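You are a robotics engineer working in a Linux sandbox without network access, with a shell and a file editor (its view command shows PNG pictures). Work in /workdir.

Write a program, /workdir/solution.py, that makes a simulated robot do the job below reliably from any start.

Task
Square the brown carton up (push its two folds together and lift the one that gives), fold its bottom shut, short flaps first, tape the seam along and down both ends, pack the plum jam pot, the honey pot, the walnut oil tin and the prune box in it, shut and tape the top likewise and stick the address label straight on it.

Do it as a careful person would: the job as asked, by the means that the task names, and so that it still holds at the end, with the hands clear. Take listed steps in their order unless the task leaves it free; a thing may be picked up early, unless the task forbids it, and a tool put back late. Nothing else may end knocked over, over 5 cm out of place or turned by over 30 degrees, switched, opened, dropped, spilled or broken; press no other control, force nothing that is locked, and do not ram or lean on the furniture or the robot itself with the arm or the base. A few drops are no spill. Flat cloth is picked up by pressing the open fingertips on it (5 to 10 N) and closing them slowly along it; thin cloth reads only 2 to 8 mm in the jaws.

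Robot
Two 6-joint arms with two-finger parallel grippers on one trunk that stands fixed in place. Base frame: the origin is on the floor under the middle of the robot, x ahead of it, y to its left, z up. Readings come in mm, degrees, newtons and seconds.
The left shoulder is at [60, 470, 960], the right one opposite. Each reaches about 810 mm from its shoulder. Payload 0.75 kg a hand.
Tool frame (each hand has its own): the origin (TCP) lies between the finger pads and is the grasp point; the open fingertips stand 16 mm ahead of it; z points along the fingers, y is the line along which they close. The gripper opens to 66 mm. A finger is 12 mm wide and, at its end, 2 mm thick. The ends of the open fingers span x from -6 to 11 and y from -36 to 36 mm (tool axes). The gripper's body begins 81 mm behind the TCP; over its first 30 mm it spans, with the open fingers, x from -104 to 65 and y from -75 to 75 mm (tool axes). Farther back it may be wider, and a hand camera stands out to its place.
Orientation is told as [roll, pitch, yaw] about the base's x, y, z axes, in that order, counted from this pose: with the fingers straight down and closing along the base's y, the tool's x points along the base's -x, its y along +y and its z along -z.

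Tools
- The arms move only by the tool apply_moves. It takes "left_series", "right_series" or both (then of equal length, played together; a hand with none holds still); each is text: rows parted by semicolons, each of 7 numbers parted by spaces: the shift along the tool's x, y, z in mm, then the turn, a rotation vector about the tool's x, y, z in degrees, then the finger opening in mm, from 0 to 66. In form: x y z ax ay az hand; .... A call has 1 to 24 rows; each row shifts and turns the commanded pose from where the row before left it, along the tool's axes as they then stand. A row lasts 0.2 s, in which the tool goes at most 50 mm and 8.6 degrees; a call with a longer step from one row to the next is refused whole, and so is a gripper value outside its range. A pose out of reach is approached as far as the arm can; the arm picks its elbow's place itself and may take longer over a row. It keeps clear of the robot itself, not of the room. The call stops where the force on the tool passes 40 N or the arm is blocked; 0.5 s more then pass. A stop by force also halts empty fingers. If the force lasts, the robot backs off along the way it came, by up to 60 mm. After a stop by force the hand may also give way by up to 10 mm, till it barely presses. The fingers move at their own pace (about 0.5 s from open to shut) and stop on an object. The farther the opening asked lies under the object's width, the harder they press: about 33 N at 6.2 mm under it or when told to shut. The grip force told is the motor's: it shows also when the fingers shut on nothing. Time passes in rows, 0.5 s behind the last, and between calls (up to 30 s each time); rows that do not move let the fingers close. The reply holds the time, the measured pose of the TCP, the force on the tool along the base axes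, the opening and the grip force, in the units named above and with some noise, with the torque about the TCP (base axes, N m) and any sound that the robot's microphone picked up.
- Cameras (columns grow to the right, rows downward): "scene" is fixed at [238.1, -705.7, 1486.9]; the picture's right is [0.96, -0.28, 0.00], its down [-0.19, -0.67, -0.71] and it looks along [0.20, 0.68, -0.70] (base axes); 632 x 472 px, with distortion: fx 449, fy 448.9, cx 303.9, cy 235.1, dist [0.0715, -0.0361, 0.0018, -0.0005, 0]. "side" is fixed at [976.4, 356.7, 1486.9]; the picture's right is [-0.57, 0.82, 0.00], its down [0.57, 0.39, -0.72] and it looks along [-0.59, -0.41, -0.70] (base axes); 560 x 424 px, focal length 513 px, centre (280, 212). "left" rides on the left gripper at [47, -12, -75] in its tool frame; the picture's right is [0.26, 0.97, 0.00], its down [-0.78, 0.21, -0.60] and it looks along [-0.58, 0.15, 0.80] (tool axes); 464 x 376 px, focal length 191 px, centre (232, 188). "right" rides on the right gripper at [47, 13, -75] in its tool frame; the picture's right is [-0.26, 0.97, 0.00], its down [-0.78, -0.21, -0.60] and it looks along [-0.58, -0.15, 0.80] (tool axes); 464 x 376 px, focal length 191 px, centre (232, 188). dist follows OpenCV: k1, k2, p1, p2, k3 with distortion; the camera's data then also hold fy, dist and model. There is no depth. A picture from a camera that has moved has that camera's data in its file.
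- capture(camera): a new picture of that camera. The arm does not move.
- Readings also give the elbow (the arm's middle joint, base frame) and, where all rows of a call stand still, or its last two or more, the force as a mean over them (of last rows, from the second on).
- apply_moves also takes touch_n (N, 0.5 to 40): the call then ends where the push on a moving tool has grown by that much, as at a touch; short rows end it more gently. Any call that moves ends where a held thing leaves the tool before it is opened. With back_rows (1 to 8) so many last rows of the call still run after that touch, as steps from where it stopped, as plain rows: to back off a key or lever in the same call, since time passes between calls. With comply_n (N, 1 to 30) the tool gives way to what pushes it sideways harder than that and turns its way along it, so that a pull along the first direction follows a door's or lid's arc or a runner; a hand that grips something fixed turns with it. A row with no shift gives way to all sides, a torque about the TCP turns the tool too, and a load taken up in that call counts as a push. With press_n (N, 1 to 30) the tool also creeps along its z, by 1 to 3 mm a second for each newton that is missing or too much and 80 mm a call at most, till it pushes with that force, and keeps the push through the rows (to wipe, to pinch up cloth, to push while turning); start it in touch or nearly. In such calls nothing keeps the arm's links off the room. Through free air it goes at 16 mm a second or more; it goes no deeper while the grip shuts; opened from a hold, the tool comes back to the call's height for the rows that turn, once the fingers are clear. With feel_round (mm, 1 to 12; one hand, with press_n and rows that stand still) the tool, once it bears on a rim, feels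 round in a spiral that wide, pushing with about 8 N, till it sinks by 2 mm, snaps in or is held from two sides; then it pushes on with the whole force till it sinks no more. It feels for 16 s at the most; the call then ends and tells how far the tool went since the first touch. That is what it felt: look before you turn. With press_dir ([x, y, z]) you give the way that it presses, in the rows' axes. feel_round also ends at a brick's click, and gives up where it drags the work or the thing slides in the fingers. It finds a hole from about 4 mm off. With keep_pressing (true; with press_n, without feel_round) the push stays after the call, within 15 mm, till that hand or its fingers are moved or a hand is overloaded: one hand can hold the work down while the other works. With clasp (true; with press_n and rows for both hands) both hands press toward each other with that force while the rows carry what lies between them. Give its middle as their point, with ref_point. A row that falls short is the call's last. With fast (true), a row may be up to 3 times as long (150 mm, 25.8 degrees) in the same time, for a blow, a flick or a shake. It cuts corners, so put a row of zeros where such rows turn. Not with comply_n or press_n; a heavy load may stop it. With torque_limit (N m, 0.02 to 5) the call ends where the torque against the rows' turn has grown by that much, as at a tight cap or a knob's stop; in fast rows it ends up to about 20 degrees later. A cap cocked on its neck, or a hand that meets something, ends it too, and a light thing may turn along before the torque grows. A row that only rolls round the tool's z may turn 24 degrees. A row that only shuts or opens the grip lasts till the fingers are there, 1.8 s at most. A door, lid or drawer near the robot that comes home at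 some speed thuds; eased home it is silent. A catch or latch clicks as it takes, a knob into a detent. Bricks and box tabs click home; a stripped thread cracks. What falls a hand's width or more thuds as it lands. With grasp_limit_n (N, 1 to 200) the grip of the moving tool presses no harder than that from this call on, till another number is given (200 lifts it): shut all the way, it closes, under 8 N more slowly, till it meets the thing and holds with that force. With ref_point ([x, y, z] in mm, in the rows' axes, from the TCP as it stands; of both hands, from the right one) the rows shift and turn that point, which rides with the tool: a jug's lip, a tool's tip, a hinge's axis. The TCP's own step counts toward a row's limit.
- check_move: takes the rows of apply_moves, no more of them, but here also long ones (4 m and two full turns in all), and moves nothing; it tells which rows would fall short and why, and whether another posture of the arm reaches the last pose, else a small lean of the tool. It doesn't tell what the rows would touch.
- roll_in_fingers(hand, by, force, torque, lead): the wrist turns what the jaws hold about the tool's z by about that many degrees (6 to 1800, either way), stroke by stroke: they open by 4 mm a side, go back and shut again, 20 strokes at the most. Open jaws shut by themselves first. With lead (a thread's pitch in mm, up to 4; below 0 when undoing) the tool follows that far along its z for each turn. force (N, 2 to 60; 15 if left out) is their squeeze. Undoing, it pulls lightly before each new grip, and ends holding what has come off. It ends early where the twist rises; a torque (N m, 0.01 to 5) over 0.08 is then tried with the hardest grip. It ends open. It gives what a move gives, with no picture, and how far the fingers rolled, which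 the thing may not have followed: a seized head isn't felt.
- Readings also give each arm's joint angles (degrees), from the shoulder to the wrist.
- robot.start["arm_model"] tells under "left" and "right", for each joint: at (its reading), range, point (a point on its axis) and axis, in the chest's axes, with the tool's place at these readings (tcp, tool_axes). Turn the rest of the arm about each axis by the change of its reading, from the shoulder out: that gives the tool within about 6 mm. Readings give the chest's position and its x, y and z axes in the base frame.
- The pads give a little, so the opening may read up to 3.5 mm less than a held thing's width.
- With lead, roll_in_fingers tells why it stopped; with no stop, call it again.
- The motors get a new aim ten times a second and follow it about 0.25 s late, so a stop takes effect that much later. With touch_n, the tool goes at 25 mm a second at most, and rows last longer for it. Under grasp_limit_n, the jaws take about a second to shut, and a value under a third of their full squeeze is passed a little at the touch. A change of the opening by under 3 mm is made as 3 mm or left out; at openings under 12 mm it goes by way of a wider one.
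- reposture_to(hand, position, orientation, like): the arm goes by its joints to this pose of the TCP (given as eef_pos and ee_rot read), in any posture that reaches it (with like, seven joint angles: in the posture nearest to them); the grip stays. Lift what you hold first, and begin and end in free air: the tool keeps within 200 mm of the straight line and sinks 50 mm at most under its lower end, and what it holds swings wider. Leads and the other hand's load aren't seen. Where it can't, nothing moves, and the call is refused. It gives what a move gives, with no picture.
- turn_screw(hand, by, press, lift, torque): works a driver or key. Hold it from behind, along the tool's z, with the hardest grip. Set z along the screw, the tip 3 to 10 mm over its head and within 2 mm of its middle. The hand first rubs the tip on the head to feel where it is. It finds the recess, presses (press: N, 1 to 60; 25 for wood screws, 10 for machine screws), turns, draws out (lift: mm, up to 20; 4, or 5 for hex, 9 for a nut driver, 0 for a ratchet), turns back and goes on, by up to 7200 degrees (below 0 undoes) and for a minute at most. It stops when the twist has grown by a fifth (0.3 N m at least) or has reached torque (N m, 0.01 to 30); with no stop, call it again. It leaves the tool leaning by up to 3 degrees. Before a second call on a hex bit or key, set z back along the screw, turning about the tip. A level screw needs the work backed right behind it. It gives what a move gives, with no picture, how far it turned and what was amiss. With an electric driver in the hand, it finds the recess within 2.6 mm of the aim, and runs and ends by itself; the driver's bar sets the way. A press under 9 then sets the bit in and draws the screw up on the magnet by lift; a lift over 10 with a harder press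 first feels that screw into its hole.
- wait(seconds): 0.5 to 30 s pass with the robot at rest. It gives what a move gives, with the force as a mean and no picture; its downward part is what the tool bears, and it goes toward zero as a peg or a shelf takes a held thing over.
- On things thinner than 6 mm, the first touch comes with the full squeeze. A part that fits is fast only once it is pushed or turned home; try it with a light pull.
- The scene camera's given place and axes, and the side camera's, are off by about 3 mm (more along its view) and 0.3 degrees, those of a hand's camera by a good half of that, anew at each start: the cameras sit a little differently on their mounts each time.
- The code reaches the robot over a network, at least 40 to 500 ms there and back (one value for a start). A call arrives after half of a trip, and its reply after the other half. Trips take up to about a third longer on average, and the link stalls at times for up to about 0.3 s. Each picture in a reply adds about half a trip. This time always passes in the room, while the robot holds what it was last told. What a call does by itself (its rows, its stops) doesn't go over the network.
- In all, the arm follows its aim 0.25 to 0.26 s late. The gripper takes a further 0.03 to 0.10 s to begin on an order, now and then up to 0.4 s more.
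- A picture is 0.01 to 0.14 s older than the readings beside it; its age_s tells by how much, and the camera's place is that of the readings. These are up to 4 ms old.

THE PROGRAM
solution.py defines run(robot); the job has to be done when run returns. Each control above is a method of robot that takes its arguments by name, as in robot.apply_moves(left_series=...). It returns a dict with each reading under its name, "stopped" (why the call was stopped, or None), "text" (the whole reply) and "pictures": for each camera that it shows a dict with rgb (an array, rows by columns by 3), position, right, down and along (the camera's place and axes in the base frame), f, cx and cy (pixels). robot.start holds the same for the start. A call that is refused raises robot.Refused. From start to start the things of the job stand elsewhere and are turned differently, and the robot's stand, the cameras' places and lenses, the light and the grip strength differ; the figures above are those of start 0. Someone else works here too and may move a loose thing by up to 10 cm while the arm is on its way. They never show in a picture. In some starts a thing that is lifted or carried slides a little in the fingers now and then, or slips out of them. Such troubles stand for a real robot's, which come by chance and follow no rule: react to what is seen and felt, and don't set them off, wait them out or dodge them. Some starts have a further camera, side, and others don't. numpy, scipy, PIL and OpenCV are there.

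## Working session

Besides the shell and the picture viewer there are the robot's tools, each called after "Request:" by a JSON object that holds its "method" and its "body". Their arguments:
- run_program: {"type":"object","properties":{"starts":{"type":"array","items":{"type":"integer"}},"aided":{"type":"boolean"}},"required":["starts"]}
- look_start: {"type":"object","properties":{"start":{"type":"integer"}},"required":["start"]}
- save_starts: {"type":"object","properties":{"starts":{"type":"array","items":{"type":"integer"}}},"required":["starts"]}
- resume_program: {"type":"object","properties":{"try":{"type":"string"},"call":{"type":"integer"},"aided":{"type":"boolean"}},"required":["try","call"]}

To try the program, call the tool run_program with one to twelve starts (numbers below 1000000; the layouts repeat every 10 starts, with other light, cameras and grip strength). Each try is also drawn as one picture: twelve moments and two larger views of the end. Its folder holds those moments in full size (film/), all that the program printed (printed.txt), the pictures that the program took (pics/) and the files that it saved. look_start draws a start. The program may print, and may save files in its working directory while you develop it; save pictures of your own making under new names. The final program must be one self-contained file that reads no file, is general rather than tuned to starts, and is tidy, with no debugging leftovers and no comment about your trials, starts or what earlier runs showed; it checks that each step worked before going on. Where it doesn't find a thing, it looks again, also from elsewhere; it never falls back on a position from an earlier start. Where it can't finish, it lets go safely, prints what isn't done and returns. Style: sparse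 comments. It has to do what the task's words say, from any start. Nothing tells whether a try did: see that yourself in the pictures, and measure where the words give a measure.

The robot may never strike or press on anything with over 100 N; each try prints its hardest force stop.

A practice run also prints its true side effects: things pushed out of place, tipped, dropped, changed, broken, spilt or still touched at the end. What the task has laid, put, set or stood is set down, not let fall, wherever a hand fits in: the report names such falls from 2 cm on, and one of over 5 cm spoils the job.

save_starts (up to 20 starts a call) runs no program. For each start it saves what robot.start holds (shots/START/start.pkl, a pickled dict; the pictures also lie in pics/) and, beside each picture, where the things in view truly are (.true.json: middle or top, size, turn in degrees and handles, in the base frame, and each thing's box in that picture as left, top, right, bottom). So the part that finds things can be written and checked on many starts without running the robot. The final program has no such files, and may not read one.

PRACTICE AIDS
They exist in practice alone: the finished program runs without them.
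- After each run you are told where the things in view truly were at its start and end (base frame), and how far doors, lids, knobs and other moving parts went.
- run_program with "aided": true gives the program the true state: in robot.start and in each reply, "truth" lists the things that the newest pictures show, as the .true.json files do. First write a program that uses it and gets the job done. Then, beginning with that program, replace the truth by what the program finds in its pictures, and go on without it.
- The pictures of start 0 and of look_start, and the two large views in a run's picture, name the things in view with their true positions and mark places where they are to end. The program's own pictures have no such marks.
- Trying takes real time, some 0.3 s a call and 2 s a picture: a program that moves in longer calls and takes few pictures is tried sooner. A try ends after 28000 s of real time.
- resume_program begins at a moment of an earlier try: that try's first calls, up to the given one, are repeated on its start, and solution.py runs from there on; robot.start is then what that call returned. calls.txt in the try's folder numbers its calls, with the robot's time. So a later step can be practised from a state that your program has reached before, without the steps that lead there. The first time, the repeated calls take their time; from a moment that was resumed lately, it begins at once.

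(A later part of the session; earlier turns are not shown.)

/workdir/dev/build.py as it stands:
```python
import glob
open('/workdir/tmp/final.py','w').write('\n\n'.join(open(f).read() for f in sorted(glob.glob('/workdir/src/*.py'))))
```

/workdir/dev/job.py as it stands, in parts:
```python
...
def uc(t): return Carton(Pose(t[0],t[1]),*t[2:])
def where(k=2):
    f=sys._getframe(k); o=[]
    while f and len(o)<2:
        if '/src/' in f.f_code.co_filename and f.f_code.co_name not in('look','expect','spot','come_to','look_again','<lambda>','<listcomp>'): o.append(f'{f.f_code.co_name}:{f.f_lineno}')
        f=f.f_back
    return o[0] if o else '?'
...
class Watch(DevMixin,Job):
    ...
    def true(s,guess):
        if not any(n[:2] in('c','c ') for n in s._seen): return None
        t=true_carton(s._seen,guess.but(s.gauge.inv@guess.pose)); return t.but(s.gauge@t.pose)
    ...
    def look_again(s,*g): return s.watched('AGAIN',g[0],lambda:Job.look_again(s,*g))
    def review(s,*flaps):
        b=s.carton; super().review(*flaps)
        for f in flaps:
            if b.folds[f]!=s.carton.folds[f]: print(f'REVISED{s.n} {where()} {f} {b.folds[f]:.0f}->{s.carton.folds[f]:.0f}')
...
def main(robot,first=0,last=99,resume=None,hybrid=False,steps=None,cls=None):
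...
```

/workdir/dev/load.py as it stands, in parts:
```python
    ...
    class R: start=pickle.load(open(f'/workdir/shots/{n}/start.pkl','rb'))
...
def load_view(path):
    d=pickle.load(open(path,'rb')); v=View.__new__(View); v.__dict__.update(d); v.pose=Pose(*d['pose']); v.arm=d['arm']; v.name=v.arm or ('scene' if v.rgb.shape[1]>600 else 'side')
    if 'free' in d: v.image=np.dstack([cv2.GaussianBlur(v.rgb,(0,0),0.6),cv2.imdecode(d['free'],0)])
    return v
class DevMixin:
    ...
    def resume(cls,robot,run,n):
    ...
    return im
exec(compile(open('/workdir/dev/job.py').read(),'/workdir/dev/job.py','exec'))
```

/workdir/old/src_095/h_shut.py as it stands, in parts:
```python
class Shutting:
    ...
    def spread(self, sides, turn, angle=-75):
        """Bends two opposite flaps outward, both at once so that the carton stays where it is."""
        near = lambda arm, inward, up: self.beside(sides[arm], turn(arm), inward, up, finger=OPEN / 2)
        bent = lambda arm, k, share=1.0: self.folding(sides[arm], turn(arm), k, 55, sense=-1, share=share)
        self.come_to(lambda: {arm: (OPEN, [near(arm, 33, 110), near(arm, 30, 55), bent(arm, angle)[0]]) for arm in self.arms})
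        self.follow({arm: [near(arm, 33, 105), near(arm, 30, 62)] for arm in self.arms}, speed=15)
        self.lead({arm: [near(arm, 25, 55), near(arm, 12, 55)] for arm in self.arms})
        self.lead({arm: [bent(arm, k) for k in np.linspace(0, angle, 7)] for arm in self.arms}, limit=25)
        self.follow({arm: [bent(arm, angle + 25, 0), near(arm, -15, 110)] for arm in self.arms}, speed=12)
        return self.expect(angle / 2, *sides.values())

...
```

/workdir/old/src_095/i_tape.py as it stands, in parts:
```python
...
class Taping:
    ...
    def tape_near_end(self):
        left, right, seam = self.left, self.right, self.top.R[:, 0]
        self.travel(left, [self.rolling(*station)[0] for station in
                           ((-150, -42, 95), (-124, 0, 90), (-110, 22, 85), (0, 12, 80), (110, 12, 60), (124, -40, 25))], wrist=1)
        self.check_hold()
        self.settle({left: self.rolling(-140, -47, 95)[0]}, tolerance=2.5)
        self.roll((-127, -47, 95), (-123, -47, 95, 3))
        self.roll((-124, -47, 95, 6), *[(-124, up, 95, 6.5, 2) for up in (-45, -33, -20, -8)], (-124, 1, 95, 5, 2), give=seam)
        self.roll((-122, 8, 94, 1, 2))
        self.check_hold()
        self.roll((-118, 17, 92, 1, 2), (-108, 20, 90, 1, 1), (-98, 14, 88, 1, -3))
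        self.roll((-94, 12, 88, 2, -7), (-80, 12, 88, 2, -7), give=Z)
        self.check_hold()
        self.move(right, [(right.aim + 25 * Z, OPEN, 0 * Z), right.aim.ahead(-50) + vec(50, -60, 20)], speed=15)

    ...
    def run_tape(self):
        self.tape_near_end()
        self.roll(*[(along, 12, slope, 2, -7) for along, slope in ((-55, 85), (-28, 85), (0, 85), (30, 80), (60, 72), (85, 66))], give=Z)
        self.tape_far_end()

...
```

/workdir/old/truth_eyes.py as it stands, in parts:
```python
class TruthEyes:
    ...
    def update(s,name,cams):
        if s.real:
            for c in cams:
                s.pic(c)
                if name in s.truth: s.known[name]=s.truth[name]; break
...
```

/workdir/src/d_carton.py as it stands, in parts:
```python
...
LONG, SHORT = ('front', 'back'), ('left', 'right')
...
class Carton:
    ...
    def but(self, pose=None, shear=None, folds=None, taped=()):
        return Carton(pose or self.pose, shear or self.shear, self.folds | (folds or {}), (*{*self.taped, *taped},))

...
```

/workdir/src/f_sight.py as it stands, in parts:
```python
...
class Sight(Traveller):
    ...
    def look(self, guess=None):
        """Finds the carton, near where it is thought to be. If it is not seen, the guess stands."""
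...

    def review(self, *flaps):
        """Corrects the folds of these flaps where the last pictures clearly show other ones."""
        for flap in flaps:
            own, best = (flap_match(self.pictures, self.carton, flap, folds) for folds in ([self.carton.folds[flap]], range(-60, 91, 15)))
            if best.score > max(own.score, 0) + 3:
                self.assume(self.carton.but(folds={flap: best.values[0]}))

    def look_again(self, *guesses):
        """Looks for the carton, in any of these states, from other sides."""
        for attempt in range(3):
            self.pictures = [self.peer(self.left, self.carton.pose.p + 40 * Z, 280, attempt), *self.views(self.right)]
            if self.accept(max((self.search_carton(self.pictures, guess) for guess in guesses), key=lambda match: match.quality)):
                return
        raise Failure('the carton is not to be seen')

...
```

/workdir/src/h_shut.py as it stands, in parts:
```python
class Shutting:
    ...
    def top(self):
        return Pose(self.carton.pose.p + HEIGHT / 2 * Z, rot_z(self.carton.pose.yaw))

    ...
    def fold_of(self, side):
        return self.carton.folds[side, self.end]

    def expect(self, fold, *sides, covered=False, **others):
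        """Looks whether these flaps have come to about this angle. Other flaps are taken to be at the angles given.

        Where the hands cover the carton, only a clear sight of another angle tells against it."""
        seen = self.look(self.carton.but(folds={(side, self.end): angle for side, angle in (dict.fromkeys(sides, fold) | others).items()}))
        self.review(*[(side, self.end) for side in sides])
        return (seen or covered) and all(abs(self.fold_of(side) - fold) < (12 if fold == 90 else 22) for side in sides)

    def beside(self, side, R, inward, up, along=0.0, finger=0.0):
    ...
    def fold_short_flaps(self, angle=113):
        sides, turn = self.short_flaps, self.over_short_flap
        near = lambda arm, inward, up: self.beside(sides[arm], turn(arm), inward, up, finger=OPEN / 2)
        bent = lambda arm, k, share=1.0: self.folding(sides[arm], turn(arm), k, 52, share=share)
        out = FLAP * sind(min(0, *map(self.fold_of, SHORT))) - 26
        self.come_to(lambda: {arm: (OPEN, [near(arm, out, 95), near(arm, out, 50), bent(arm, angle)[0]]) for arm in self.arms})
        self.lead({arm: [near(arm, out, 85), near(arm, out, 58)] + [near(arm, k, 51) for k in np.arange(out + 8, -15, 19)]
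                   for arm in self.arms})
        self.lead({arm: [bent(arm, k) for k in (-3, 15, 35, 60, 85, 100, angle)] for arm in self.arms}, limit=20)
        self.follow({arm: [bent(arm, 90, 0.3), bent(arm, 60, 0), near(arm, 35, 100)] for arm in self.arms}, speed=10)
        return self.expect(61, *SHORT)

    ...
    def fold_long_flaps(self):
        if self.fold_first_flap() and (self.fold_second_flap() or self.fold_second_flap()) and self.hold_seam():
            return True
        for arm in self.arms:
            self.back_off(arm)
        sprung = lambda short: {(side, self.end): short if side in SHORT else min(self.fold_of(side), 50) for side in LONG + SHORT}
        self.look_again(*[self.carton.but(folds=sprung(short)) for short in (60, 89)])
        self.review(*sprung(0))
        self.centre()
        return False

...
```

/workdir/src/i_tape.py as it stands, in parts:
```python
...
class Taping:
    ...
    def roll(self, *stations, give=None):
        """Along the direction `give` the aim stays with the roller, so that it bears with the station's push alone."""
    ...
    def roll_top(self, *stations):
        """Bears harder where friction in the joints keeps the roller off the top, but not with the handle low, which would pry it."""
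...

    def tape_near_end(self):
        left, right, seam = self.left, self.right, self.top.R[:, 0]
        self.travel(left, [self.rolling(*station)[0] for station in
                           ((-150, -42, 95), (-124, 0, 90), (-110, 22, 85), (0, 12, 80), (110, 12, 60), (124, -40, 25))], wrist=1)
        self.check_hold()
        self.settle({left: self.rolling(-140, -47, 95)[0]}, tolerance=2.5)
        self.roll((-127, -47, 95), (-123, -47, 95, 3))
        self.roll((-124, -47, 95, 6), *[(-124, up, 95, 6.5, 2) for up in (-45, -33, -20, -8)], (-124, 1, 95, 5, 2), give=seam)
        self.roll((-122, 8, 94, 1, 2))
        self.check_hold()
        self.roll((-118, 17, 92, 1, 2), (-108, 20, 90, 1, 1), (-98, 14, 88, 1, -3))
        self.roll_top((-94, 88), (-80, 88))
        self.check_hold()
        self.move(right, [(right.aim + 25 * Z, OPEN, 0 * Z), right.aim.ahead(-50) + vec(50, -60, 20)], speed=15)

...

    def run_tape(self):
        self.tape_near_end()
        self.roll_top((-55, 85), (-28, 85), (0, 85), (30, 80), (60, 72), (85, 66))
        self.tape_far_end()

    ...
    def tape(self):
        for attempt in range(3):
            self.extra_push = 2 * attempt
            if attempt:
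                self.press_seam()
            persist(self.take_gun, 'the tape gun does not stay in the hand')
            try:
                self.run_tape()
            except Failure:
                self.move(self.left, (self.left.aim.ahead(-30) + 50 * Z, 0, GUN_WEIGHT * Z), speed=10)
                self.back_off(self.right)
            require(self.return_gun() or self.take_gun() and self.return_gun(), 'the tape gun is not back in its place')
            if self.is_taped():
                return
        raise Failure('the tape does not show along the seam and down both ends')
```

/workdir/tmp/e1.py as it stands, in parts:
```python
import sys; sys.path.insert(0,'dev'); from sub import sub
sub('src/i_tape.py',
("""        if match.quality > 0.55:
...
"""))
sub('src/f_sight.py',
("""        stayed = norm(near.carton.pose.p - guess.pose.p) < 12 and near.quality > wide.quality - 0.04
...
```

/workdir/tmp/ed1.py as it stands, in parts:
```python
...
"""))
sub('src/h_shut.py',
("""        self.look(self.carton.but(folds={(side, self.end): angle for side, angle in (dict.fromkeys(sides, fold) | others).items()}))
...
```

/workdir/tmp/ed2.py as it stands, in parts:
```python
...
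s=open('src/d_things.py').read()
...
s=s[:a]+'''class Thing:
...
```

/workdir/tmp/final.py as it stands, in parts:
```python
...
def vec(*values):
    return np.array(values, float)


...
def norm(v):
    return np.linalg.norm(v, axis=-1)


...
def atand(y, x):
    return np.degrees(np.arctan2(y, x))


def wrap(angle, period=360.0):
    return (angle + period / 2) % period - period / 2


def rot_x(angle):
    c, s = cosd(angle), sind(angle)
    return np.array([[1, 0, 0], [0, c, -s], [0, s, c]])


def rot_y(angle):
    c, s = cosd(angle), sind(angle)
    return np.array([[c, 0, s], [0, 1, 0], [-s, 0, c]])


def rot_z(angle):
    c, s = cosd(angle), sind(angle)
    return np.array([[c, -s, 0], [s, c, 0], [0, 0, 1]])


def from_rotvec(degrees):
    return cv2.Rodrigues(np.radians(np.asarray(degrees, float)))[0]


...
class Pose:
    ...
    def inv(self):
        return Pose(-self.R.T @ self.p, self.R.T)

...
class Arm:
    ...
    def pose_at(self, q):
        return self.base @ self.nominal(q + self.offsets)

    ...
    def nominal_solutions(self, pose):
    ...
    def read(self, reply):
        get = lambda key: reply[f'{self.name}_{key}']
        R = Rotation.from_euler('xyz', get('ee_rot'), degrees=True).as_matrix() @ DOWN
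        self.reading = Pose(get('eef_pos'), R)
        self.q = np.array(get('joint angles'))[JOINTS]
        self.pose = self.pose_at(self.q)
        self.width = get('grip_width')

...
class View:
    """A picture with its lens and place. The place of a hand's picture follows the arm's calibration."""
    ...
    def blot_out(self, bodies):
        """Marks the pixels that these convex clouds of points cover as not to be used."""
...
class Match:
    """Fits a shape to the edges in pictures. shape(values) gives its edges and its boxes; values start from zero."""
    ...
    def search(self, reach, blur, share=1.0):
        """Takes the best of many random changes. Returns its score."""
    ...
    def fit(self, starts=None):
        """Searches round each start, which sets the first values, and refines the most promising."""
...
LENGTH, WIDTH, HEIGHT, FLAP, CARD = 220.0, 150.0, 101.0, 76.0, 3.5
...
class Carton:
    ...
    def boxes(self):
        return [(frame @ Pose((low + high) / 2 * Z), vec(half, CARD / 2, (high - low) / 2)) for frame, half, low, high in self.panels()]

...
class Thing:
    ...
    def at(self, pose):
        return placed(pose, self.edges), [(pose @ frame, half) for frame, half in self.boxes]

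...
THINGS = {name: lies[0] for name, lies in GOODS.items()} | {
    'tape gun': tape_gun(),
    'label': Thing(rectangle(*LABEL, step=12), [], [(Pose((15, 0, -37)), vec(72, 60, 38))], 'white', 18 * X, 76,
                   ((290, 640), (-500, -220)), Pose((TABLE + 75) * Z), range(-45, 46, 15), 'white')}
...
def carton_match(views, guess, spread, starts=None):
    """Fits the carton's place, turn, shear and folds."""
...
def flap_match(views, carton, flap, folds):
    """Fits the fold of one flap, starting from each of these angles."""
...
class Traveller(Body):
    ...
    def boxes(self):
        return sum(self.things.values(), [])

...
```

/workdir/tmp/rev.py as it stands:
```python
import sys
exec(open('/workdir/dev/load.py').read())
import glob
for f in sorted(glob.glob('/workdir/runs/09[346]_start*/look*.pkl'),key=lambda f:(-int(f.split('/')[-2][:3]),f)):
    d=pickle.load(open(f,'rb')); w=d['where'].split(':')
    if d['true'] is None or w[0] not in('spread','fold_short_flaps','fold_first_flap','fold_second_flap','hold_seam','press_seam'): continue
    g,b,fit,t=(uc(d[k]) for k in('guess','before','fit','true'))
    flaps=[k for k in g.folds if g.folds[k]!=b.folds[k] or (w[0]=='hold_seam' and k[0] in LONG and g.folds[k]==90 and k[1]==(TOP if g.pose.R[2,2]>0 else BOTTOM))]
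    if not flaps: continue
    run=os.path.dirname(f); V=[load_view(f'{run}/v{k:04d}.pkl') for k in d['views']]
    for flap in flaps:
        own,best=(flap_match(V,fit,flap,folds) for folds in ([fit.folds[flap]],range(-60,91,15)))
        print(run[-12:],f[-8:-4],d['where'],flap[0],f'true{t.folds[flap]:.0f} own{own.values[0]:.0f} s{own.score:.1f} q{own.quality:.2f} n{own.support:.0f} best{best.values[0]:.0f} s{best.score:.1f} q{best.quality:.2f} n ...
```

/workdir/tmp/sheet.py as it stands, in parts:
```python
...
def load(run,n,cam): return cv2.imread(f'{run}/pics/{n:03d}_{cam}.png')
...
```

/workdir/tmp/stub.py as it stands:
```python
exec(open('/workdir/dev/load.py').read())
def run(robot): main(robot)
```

View /workdir/tmp/a.png

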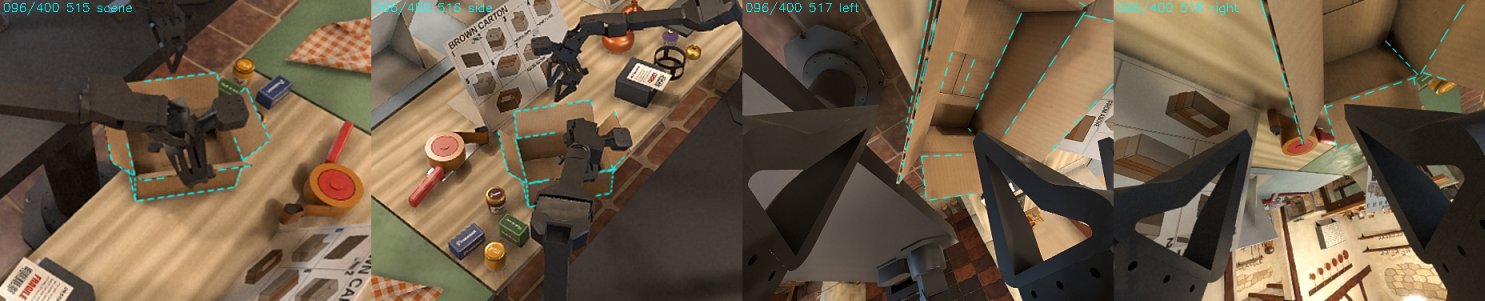

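```bash
cd /workdir; cat > tmp/h408.py <<'E'
import sys
exec(open('/workdir/dev/load.py').read())
from PIL import Image
np.set_printoptions(precision=1,suppress=True)
b=Watch.resume(None,'096_start408',761); L=b.left
ref=load_view('/workdir/runs/096_start408/v0788.pkl') if os.path.exists('/workdir/runs/096_start408/v0788.pkl') else None
print('ref',ref and ref.name, 'hold',b.hold.p)
def pic(run,n,cam):
    d=json.load(open(f'/workdir/runs/{run}/pics/{n:03d}_{cam}.json')); d['rgb']=np.array(Image.open(f'/workdir/runs/{run}/pics/{n:03d}_{cam}.png').convert('RGB')); return d
base=json.load(open('/workdir/runs/096_start408/pics/000_scene.json')); 
def fixed(run,n,cam):
    d=dict(json.load(open(f'/workdir/runs/{run}/pics/000_{cam}.json'))); d.update(pic(run,n,cam)); v=View(d); v.pose=b.fixed[cam]@v.told; v.blot_out([]); return v
def one(run,n,cn,carton0):
    V=[fixed(run,cn,'scene'),fixed(run,cn+1,'side')]
    m=carton_match(V,carton0,[9,9,5,1.5]+[0.05]*8); c=m.carton; top=Pose(c.pose.p+HEIGHT/2*Z,rot_z(c.pose.yaw))
    v=View(pic(run,n,'left')); tool=v.told@L.camera.inv
    q=min(L.nominal_solutions(tool),key=lambda q:norm(wrap(q-vec(68,21,72,-17,56,33)))); q=wrap(q)
    v.pose=L.pose_at(q)@L.mount@L.camera; v.arm=L; v.blot_out([]); P=L.pose_at(q)
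    hold=lambda x:Pose(vec(184,33.5,0)+x[3:],rot_z(x[1])@rot_x(x[2])@rot_y(x[0]-50)@rot_z(180))
    m1=Match([v],lambda x:THINGS['tape gun'].at(P@hold(x).inv),(8,2,2,4,1,2),slack=0.3).fit([(t,0,0,0,0,a) for t in (0,8,-8) for a in (0,-6)])
    g=P@hold(m1.values).inv
    V=[fixed(run,n+1,'scene'),fixed(run,n+2,'side')]
    G=lambda x:Pose(g.p+x[:3],Rotation.from_rotvec(x[3:],degrees=True).as_matrix()@g.R)
    def sh(x):
        e,bx=THINGS['tape gun'].at(G(x)); return e,bx+c.boxes()
    m2=Match(V,sh,(6,6,6,3,3,3),slack=1).fit()
    f=lambda g:f"{top.inv@g.p} slope{atand(g.R[2,0],g.R[:,0]@top.R[:,0]):.0f} lean{np.degrees(np.arcsin(g.R[2,2])):.1f} skew{np.degrees(np.arcsin(g.R[:,2]@top.R[:,0])):.1f}"
    print(run,n,'carton',c.pose.p,f'{c.pose.yaw:.1f} q{m.quality:.2f}','q',q.round(),'hold',m1.values,f'q{m1.quality:.2f}\n    hand',f(g),'| fixed',f(G(m2.values)),f'q{m2.quality:.2f}',flush=True)
c0=b.carton
for n in (814,822,838): one('096_start408',n,n+1 if n!=838 else 839,c0) if os.path.exists(f'/workdir/runs/096_start408/pics/{n+1}_scene.png') else print('no',n)
for n in (846,854,870,972,1095): one('095_start408',n,n+1,c0)
E
ls runs/096_start408/pics | grep png | awk -F_ '$1>795 && $1<850' | sort -n | tr '\n' ' '; python tmp/h408.py 2>&1 | tail -22; wc -l tmp/rev.txt; awk '$NF>1.5' tmp/rev.txt | grep -v "fold_first_flap:118 \(left\|right\)" | head -40
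```

```text
800_left.png 801_scene.png 802_side.png 814_left.png 815_scene.png 816_side.png 822_left.png 823_scene.png 824_side.png 834_scene.png 835_side.png 836_left.png 837_right.png 838_left.png 839_scene.png 840_side.png ref left hold [183.   33.5   2. ]
096_start408 814 carton [392.5  38.9 792.5] 48.5 q0.40 q [ 76.  28.  64. -26.  62.  40.] hold [-4.3  3.1  0.   1.1 -0.1 -5.8] q0.78
    hand [-122.9   -6.1    7.9] slope93 lean2.2 skew-1.7 | fixed [-116.6   -0.7   14.5] slope94 lean2.0 skew-0.9 q0.79
096_start408 822 carton [392.1  38.3 792.5] 48.5 q0.42 q [ 67.  21.  72. -17.  56.  33.] hold [-3.7  1.2  0.6  0.9 -0.4 -5.5] q0.76
    hand [-77.6  -4.3  12.8] slope88 lean0.3 skew-1.2 | fixed [-74.1  -4.8  11.5] slope89 lean0.6 skew-2.0 q0.80
096_start408 838 carton [393.3  38.9 792.5] 48.3 q0.32 q [ 29.  14.  85.  35.  53. -18.] hold [-3.2  3.1  1.4  0.7  0.4 -5.5] q0.76
    hand [76.8 -2.5 14.7] slope64 lean-0.2 skew-1.2 | fixed [82.5 -3.1 14.4] slope66 lean0.0 skew-1.1 q0.74
095_start408 846 carton [396.1  29.7 792.5] 51.1 q0.36 q [ 75.  35.  51. -25.  68.  39.] hold [-2.7  3.4  0.1  2.3  0.3  1.4] q0.73
    hand [-123.7   -0.1    7.8] slope92 lean0.0 skew-1.1 | fixed [-118.6    0.4   11.1] slope93 lean1.3 skew-0.2 q0.79
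095_start408 854 carton [396.3  28.7 792.5] 50.7 q0.40 q [ 68.  26.  64. -18.  60.  35.] hold [-2.7  1.3  0.3  2.6 -0.4  1.3] q0.77
    hand [-79.   -0.9  12.8] slope89 lean-0.7 skew-0.5 | fixed [-78.7  -1.1  12.9] slope88 lean-0.2 skew-1.2 q0.81
095_start408 870 carton [397.6  29.6 792.5] 50.6 q0.37 q [ 30.  14.  85.  34.  50. -15.] hold [-2.6  2.1  1.2  2.5  0.1  1.4] q0.76
    hand [82.3 -2.1 15.5] slope66 lean0.6 skew-1.9 | fixed [87.8 -3.7 14. ] slope68 lean1.0 skew-1.5 q0.71
095_start408 972 carton [396.5  28.7 792.5] 50.5 q0.40 q [ 68.  26.  64. -18.  59.  36.] hold [-1.4  2.   1.   1.9 -0.1  2.2] q0.73
    hand [-80.3   0.6  12.6] slope88 lean-1.6 skew-0.8 | fixed [-78.5  -2.4  14.3] slope88 lean0.7 skew-0.0 q0.79
095_start408 1095 carton [396.8  28.6 792.5] 50.2 q0.39 q [ 67.  27.  62. -18.  61.  35.] hold [-2.8  1.5  0.4  2.1 -0.2  1.7] q0.76
    hand [-77.1  -0.8  14.8] slope89 lean-1.2 skew0.4 | fixed [-76.6  -1.   15.8] slope88 lean-0.1 skew0.9 q0.82
336 tmp/rev.txt
096_start400 0518 spread:63 front true-39 own-37 s-0.9 q0.23 n8 best98 s3.4 q0.47 n18 M 3.4
096_start400 0540 spread:63 front true-39 own-38 s0.3 q0.26 n9 best100 s3.3 q0.46 n18 M 3.1
096_start400 0562 spread:63 front true-40 own-39 s0.1 q0.29 n10 best99 s4.2 q0.44 n18 M 4.1
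094_start311 0255 fold_short_flaps:81 right true57 own60 s6.2 q0.57 n21 best60 s8.2 q0.53 n19 M 2.0
094_start320 0256 fold_short_flaps:81 right true58 own60 s-0.5 q0.32 n14 best60 s2.4 q0.31 n13 M 2.4
094_start329 0462 spread:63 right true-37 own-37 s1.8 q0.35 n6 best-37 s3.7 q0.34 n6 M 1.8
094_start329 0484 spread:63 front true-38 own-37 s2.7 q0.42 n10 best-37 s5.3 q0.43 n11 M 2.6
```

```bash
cd /workdir; cp old/src_095/i_tape.py old/src_095/h_shut.py src/; python - <<'E'
import sys
sys.path.insert(0,'dev'); from sub import sub
sub('src/i_tape.py',
("""    def tape_near_end(self):""",'''    def roll_top(self, push, *stations):
        """The push overcomes the friction of the outstretched arm. It eases as the handle sinks, or it would pry the gun."""
        self.roll(*[(along, 12, slope, 2, -np.interp(slope, (66, 80), (7, push))) for along, slope in stations], give=Z)

    def tape_near_end(self, push):'''),
("self.roll((-94, 12, 88, 2, -7), (-80, 12, 88, 2, -7), give=Z)","self.roll_top(push, (-94, 88), (-80, 88))"),
("    def run_tape(self):\n        self.tape_near_end()","    def run_tape(self, push):\n        self.tape_near_end(push)"),
("self.roll(*[(along, 12, slope, 2, -7) for along, slope in ((-55, 85), (-28, 85), (0, 85), (30, 80), (60, 72), (85, 66))], give=Z)","self.roll_top(push, (-55, 85), (-28, 85), (0, 85), (30, 80), (60, 72), (85, 66))"),
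("self.run_tape()","self.run_tape(9.5 + 2.5 * attempt)"))
sub('src/f_sight.py',
("    def review(self, *flaps):","    def review(self, *flaps, most=90):"),
("""            own, best = (flap_match(self.pictures, self.carton, flap, folds) for folds in ([self.carton.folds[flap]], range(-60, 91, 15)))
""","""            own = flap_match(self.pictures, self.carton, flap, [self.carton.folds[flap]])
            best = flap_match(self.pictures, self.carton, flap, np.arange(-60, most + 1, 15))
"""))
sub('src/h_shut.py',
("""    def expect(self, fold, *sides, covered=False, **others):""",'''    def folded(self, folds):
        return self.carton.but(folds={(side, self.end): fold for side, fold in folds.items()})

    def lie_at(self, fold, sides):
        """Whether the last pictures leave these flaps at about this angle. One that nothing holds springs back to 60 degrees."""
        self.review(*[(side, self.end) for side in sides], most=max(fold, 60))
        return all(abs(self.fold_of(side) - fold) < (12 if fold == 90 else 22) for side in sides)

    def expect(self, fold, *sides, covered=False, **others):'''),
("""        seen = self.look(self.carton.but(folds={(side, self.end): angle for side, angle in (dict.fromkeys(sides, fold) | others).items()}))
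        self.review(*[(side, self.end) for side in sides])
        return (seen or covered) and all(abs(self.fold_of(side) - fold) < (12 if fold == 90 else 22) for side in sides)
""",'''        seen = self.look(self.folded(dict.fromkeys(sides, fold) | others))
        return self.lie_at(fold, sides) and (seen or covered)

    def confirm(self, fold, *sides):
        """With the hands free, a doubt about these flaps is settled from another side."""
        if self.expect(fold, *sides):
            return True
        self.look_again(self.folded(dict.fromkeys(sides, fold)), self.carton)
        return self.lie_at(fold, sides)
'''),
("return self.expect(angle / 2, *sides.values())","return self.confirm(angle / 2, *sides.values())"),
("return self.expect(61, *SHORT)","return self.confirm(61, *SHORT)"),
("sprung = lambda short: {(side, self.end): short if side in SHORT else min(self.fold_of(side), 50) for side in LONG + SHORT}\n        self.look_again(*[self.carton.but(folds=sprung(short)) for short in (60, 89)])\n        self.review(*sprung(0))",
 "sprung = {side: min(self.fold_of(side), 50) for side in LONG}\n        self.look_again(*[self.folded(sprung | dict.fromkeys(SHORT, short)) for short in (60, 89)])\n        self.review(*[(side, self.end) for side in LONG + SHORT])"))
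sub('dev/job.py',("def review(s,*flaps):\n        b=s.carton; super().review(*flaps)","def review(s,*flaps,**k):\n        b=s.carton; super().review(*flaps,**k)"),
("('look','expect',","('look','expect','confirm','lie_at',"))
E
diff -r old/src_095 src | grep -c '^>' ; grep -n "def but" -A5 src/d_carton.py; grep -n "review(" src/*.py
echo different-alternatives; python - <<'E'
import re
for l in open('/workdir/tmp/rev.txt'):
    m=re.search(r'true(-?\d+) own(-?\d+) .* best(-?\d+) .* M (-?[\d.]+)',l)
    if m and abs(int(m[1])-int(m[3]))>20 and float(m[4])>0 and not re.search(r'first_flap:11\d (left|right)',l): print(l.strip())
E
wc -l tmp/rev.txt
cat > tmp/rev2.py <<'E'
exec(open('/workdir/dev/load.py').read())
for n in (518,540,562):
    run='/workdir/runs/096_start400'; d=pickle.load(open(f'{run}/look{n:04d}.pkl','rb')); fit=uc(d['fit']); V=[load_view(f'{run}/v{k:04d}.pkl') for k in d['views']]
    for flap in (('front',1),('back',1)):
        own,best=(flap_match(V,fit,flap,f) for f in ([fit.folds[flap]],np.arange(-60,61,15))); print(n,flap,own.values,round(own.score,1),best.values,round(best.score,1))
E
python tmp/rev2.py
```

```text
35
26:    def but(self, pose=None, shear=None, folds=None, taped=()):
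27-        return Carton(pose or self.pose, shear or self.shear, self.folds | (folds or {}), (*{*self.taped, *taped},))
28-
29-    def wall(self, side):
30-        """Frame in the middle of a wall: y points inward."""
31-        slant = WIDTH / 2 * heading(180 - self.shear)
src/f_sight.py:183:    def review(self, *flaps, most=90):
src/g_square.py:93:        self.review(BACK)
src/h_shut.py:28:        self.review(*[(side, self.end) for side in sides], most=max(fold, 60))
src/h_shut.py:169:        self.review(*[(side, self.end) for side in LONG + SHORT])
different-alternatives
096_start400 0518 spread:63 front true-39 own-37 s-0.9 q0.23 n8 best98 s3.4 q0.47 n18 M 3.4
096_start400 0540 spread:63 front true-39 own-38 s0.3 q0.26 n9 best100 s3.3 q0.46 n18 M 3.1
096_start400 0562 spread:63 front true-40 own-39 s0.1 q0.29 n10 best99 s4.2 q0.44 n18 M 4.1
093_start300 0280 fold_first_flap:122 back true90 own88 s1.1 q0.39 n8 best-37 s2.3 q0.51 n7 M 1.2
093_start303 0424 press_seam:162 front true90 own84 s2.0 q0.38 n14 best66 s2.1 q0.36 n12 M 0.2
093_start303 0424 press_seam:162 back true90 own89 s-0.0 q0.33 n11 best18 s2.5 q0.40 n10 M 2.5
591 tmp/rev.txt
518 ('front', 1) [-37.5] -0.9 [53.7] -0.2
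518 ('back', 1) [-34.7] 4.9 [-34.7] 4.8
540 ('front', 1) [-38.1] 0.3 [54.4] -0.4
540 ('back', 1) [-35.2] 4.0 [-35.4] 4.5
562 ('front', 1) [-39.5] 0.1 [54.3] 0.2
562 ('back', 1) [-35.5] 3.5 [-35.4] 3.3
```

```bash
cd /workdir; pkill -f tmp/rev.py; cat > solution.py <<'E'
exec(open('/workdir/dev/load.py').read())
class D(DryJob):
    k=0; j=0
    def expect(s,*a,**k):
        r=super().expect(*a,**k)
        return False if sys._getframe(1).f_code.co_name=='confirm' else r
    def is_taped(s):
        s.k+=1; super().is_taped(); return s.k%3==0
    def hold_seam(s):
        s.j+=1; super().hold_seam(); return s.j%2==0
def run(robot): main(robot,cls=D)
E
(python dev/dry.py 8 | tail -1) & (python dev/dry.py 0 | tail -1); wait; cp tmp/stub.py solution.py; (python dev/dry.py 5 | tail -1) & (python dev/dry.py 3 | tail -1); wait; python dev/build.py && cp tmp/final.py solution.py; wc -l solution.py; python -m pyflakes solution.py 2>&1 | head -5; awk 'length>140' solution.py | wc -l
```

```text
dry ok 990 calls
dry ok 980 calls
dry ok 572 calls
dry ok 568 calls
2275 solution.py
python3.13: No module named pyflakes
2
```

```bash
cd /workdir; awk 'length>140 {print FILENAME": "FNR": "length}' solution.py; cp solution.py old/solution_097.py; rm -rf old/src_097; cp -r src old/src_097; python -c "import ast;ast.parse(open('solution.py').read())"; grep -n -i -E "open\(|pickle|truth|/workdir" solution.py
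```

```text
solution.py: 1940: 143
solution.py: 2211: 148
```

Request:
{"method": "run_program", "body": {"starts": [400,408,500,501,502,503,504,505,506,507,508,509]}}

```text
start 400: the program ran to its end; ended at 1142 s after 905 calls; force stops 1, the hardest at 40 N; side effects: none; picture: runs/097_start400/film.png
truly, at the start (base frame, mm): plum jam pot middle [469.0, 216.0, 771.0], turned -115.0 degrees; brown carton inside top [424.0, 26.0, 818.0], turned -91.0 degrees; honey pot middle [355.0, 342.0, 771.0], turned 12.0 degrees; walnut oil tin middle [372.0, 255.0, 770.0], turned -86.0 degrees; prune box middle [448.0, 350.0, 760.0], turned 174.0 degrees; address label middle [397.0, -390.0, 815.0], turned -80.0 degrees; brown carton back bottom flap middle [378.0, -123.0, 751.0], turned to 0.0 degrees (shut 90.0, open 0.0); brown carton front bottom flap middle [380.0, 27.0, 742.0], turned to 0.0 degrees (shut 90.0, open 0.0); brown carton left bottom flap middle [384.0, 62.0, 748.0], turned to 0.0 degrees (shut 90.0, open 0.0); brown carton back wall middle [467.0, -124.0, 751.0], turned to 178.0 degrees (shut 90.0, open 0.0); brown carton left wall middle [469.0, 61.0, 748.0], turned to 2.0 degrees (shut 90.0, open 0.0); brown carton back top flap middle [556.0, -125.0, 751.0], turned to 0.0 degrees (shut 90.0, open 0.0); brown carton front top flap middle [558.0, 25.0, 742.0], turned to 0.0 degrees (shut 90.0, open 0.0); brown carton left top flap middle [554.0, 60.0, 748.0], turned to 0.0 degrees (shut 90.0, open 0.0); label feeder middle [422.0, -386.0, 777.0], turned -80.0 degrees; leaflet middle [747.0, -174.0, 873.0], turned -92.0 degrees
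truly, at the end (base frame, mm): brown carton middle [454.0, -19.0, 792.0], turned -128.0 degrees; address label middle [416.0, 4.0, 845.0], turned -38.0 degrees; brown carton right top flap middle [345.0, -31.0, 839.0], turned to 90.0 degrees (shut 90.0, open 0.0); brown carton right wall middle [323.0, -61.0, 792.0], turned to 87.4 degrees (shut 90.0, open 0.0); brown carton back top flap middle [360.0, 48.0, 843.0], turned to 90.0 degrees (shut 90.0, open 0.0); brown carton front top flap middle [424.0, 5.0, 843.0], turned to 90.3 degrees (shut 90.0, open 0.0); brown carton left top flap middle [439.0, 83.0, 839.0], turned to 90.0 degrees (shut 90.0, open 0.0); brown carton back wall middle [330.0, 71.0, 792.0], turned to 92.6 degrees (shut 90.0, open 0.0); brown carton left wall middle [461.0, 114.0, 792.0], turned to 87.4 degrees (shut 90.0, open 0.0); label feeder middle [422.0, -386.0, 777.0], turned -80.0 degrees
truly, parts that move: brown carton back bottom flap turns from 90 (shut) to 0 (open) degrees: 0 at the start, -94.2 to 90.3 on the way, 90 at the end; brown carton front bottom flap turns from 90 (shut) to 0 (open) degrees: 0 at the start, -71.7 to 90.3 on the way, 90 at the end; brown carton left bottom flap turns from 90 (shut) to 0 (open) degrees: 0 at the start, 0 to 113 on the way, 89.7 at the end; brown carton back wall turns from 90 (shut) to 0 (open) degrees: 178 at the start, 45 to 178 on the way, 92.6 at the end; brown carton left wall turns from 90 (shut) to 0 (open) degrees: 2 at the start, 2 to 135 on the way, 87.4 at the end; brown carton back top flap turns from 90 (shut) to 0 (open) degrees: 0 at the start, -74.9 to 90.3 on the way, 90 at the end; brown carton front top flap turns from 90 (shut) to 0 (open) degrees: 0 at the start, -80.6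 to 90.3 on the way, 90.3 at the end; brown carton left top flap turns from 90 (shut) to 0 (open) degrees: 0 at the start, -76.3 to 113 on the way, 90 at the end
The carton is packed, taped and labelled.

start 408: the program ran to its end; ended at 1180 s after 895 calls; force stops 0; side effects: none; picture: runs/097_start408/film.png
truly, at the start (base frame, mm): brown carton middle [411.0, 33.0, 742.0], turned -90.0 degrees; plum jam pot middle [374.0, 249.0, 771.0], turned 139.0 degrees; brown carton inside top [367.0, 33.0, 818.0], turned -90.0 degrees; honey pot middle [379.0, 347.0, 771.0], turned -51.0 degrees; walnut oil tin middle [469.0, 249.0, 770.0], turned 35.0 degrees; prune box middle [576.0, 292.0, 760.0], turned 17.0 degrees; address label middle [518.0, -339.0, 815.0], turned -107.0 degrees; brown carton back bottom flap middle [323.0, -117.0, 751.0], turned to 0.0 degrees (shut 90.0, open 0.0); brown carton back wall middle [412.0, -116.0, 751.0], turned to 178.0 degrees (shut 90.0, open 0.0); brown carton front bottom flap middle [323.0, 33.0, 742.0], turned to 0.0 degrees (shut 90.0, open 0.0); brown carton left bottom flap middle [326.0, 68.0, 748.0], turned to 0.0 degrees (shut 90.0, open 0.0); brown carton left wall middle [411.0, 69.0, 748.0], turned to 2.0 degrees (shut 90.0, open 0.0); brown carton back top flap middle [501.0, -116.0, 751.0], turned to 0.0 degrees (shut 90.0, open 0.0); brown carton front top flap middle [500.0, 34.0, 742.0], turned to 0.0 degrees (shut 90.0, open 0.0); brown carton left top flap middle [496.0, 69.0, 748.0], turned to 0.0 degrees (shut 90.0, open 0.0); red tape gun middle [703.0, 218.0, 769.0], turned -93.0 degrees
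truly, at the end (base frame, mm): brown carton middle [455.0, -25.0, 792.0], turned -131.0 degrees; address label middle [420.0, -1.0, 845.0], turned -42.0 degrees; brown carton right top flap middle [345.0, -32.0, 839.0], turned to 90.0 degrees (shut 90.0, open 0.0); brown carton right wall middle [321.0, -61.0, 792.0], turned to 87.4 degrees (shut 90.0, open 0.0); brown carton back top flap middle [364.0, 46.0, 843.0], turned to 90.0 degrees (shut 90.0, open 0.0); brown carton front top flap middle [426.0, 0.0, 843.0], turned to 90.3 degrees (shut 90.0, open 0.0); brown carton left top flap middle [445.0, 77.0, 839.0], turned to 90.0 degrees (shut 90.0, open 0.0); brown carton back wall middle [335.0, 71.0, 792.0], turned to 92.6 degrees (shut 90.0, open 0.0); brown carton left wall middle [469.0, 107.0, 792.0], turned to 87.4 degrees (shut 90.0, open 0.0); label feeder middle [543.0, -347.0, 777.0], turned -107.0 degrees
truly, parts that move: brown carton back bottom flap turns from 90 (shut) to 0 (open) degrees: 0 at the start, -91.3 to 90.3 on the way, 90 at the end; brown carton back wall turns from 90 (shut) to 0 (open) degrees: 178 at the start, 45 to 178 on the way, 92.6 at the end; brown carton front bottom flap turns from 90 (shut) to 0 (open) degrees: 0 at the start, -73.3 to 90.3 on the way, 90 at the end; brown carton left bottom flap turns from 90 (shut) to 0 (open) degrees: 0 at the start, 0 to 110.3 on the way, 89.7 at the end; brown carton left wall turns from 90 (shut) to 0 (open) degrees: 2 at the start, 2 to 135 on the way, 87.4 at the end; brown carton back top flap turns from 90 (shut) to 0 (open) degrees: 0 at the start, -78.9 to 90.3 on the way, 90 at the end; brown carton front top flap turns from 90 (shut) to 0 (open) degrees: 0 at the start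, -80.2 to 90.3 on the way, 90.3 at the end; brown carton left top flap turns from 90 (shut) to 0 (open) degrees: 0 at the start, -75.8 to 112.9 on the way, 90 at the end
The carton is packed, taped and labelled.

start 500: the program ran to its end; ended at 1267 s after 897 calls; force stops 0; side effects: none; picture: runs/097_start500/film.png
truly, at the start (base frame, mm): brown carton middle [469.0, 26.0, 742.0], turned -91.0 degrees; plum jam pot middle [469.0, 216.0, 771.0], turned -115.0 degrees; brown carton inside top [424.0, 26.0, 818.0], turned -91.0 degrees; honey pot middle [355.0, 342.0, 771.0], turned 12.0 degrees; walnut oil tin middle [372.0, 255.0, 770.0], turned -86.0 degrees; prune box middle [448.0, 350.0, 760.0], turned 174.0 degrees; address label middle [397.0, -390.0, 815.0], turned -80.0 degrees; brown carton back bottom flap middle [378.0, -123.0, 751.0], turned to 0.0 degrees (shut 90.0, open 0.0); brown carton front bottom flap middle [380.0, 27.0, 742.0], turned to 0.0 degrees (shut 90.0, open 0.0); brown carton right bottom flap middle [382.0, -159.0, 744.0], turned to -0.0 degrees (shut 90.0, open 0.0); brown carton left bottom flap middle [384.0, 62.0, 748.0], turned to 0.0 degrees (shut 90.0, open 0.0); brown carton back wall middle [467.0, -124.0, 751.0], turned to 178.0 degrees (shut 90.0, open 0.0); brown carton left wall middle [469.0, 61.0, 748.0], turned to 2.0 degrees (shut 90.0, open 0.0); brown carton right wall middle [467.0, -160.0, 744.0], turned to 2.0 degrees (shut 90.0, open 0.0); brown carton back top flap middle [556.0, -125.0, 751.0], turned to 0.0 degrees (shut 90.0, open 0.0); brown carton front top flap middle [558.0, 25.0, 742.0], turned to 0.0 degrees (shut 90.0, open 0.0)
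truly, at the end (base frame, mm): brown carton middle [452.0, -15.0, 792.0], turned -129.0 degrees; address label middle [415.0, 9.0, 845.0], turned -39.0 degrees; brown carton right top flap middle [342.0, -25.0, 839.0], turned to 90.0 degrees (shut 90.0, open 0.0); brown carton right wall middle [319.0, -55.0, 792.0], turned to 87.4 degrees (shut 90.0, open 0.0); brown carton back top flap middle [358.0, 53.0, 843.0], turned to 90.0 degrees (shut 90.0, open 0.0); brown carton front top flap middle [422.0, 9.0, 843.0], turned to 90.3 degrees (shut 90.0, open 0.0); brown carton left top flap middle [438.0, 87.0, 839.0], turned to 90.0 degrees (shut 90.0, open 0.0); brown carton back wall middle [329.0, 77.0, 792.0], turned to 92.6 degrees (shut 90.0, open 0.0); brown carton left wall middle [461.0, 118.0, 792.0], turned to 87.4 degrees (shut 90.0, open 0.0); label feeder middle [423.0, -386.0, 777.0], turned -80.0 degrees
truly, parts that move: brown carton back bottom flap turns from 90 (shut) to 0 (open) degrees: 0 at the start, -92.4 to 90.3 on the way, 90 at the end; brown carton front bottom flap turns from 90 (shut) to 0 (open) degrees: 0 at the start, -71.9 to 90.3 on the way, 90 at the end; brown carton right bottom flap turns from 90 (shut) to 0 (open) degrees: -0 at the start, -19.6 to 113.9 on the way, 89.7 at the end; brown carton left bottom flap turns from 90 (shut) to 0 (open) degrees: 0 at the start, 0 to 110.8 on the way, 89.7 at the end; brown carton back wall turns from 90 (shut) to 0 (open) degrees: 178 at the start, 45 to 178 on the way, 92.6 at the end; brown carton left wall turns from 90 (shut) to 0 (open) degrees: 2 at the start, 2 to 135 on the way, 87.4 at the end; brown carton right wall turns from 90 (shut) to 0 (open) degrees: 2 at the start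, 2 to 135 on the way, 87.4 at the end; brown carton back top flap turns from 90 (shut) to 0 (open) degrees: 0 at the start, -77.9 to 90.3 on the way, 90 at the end
The carton is packed, taped and labelled.

start 501: the program ran to its end; ended at 1258 s after 888 calls; force stops 0; side effects: none; picture: runs/097_start501/film.png
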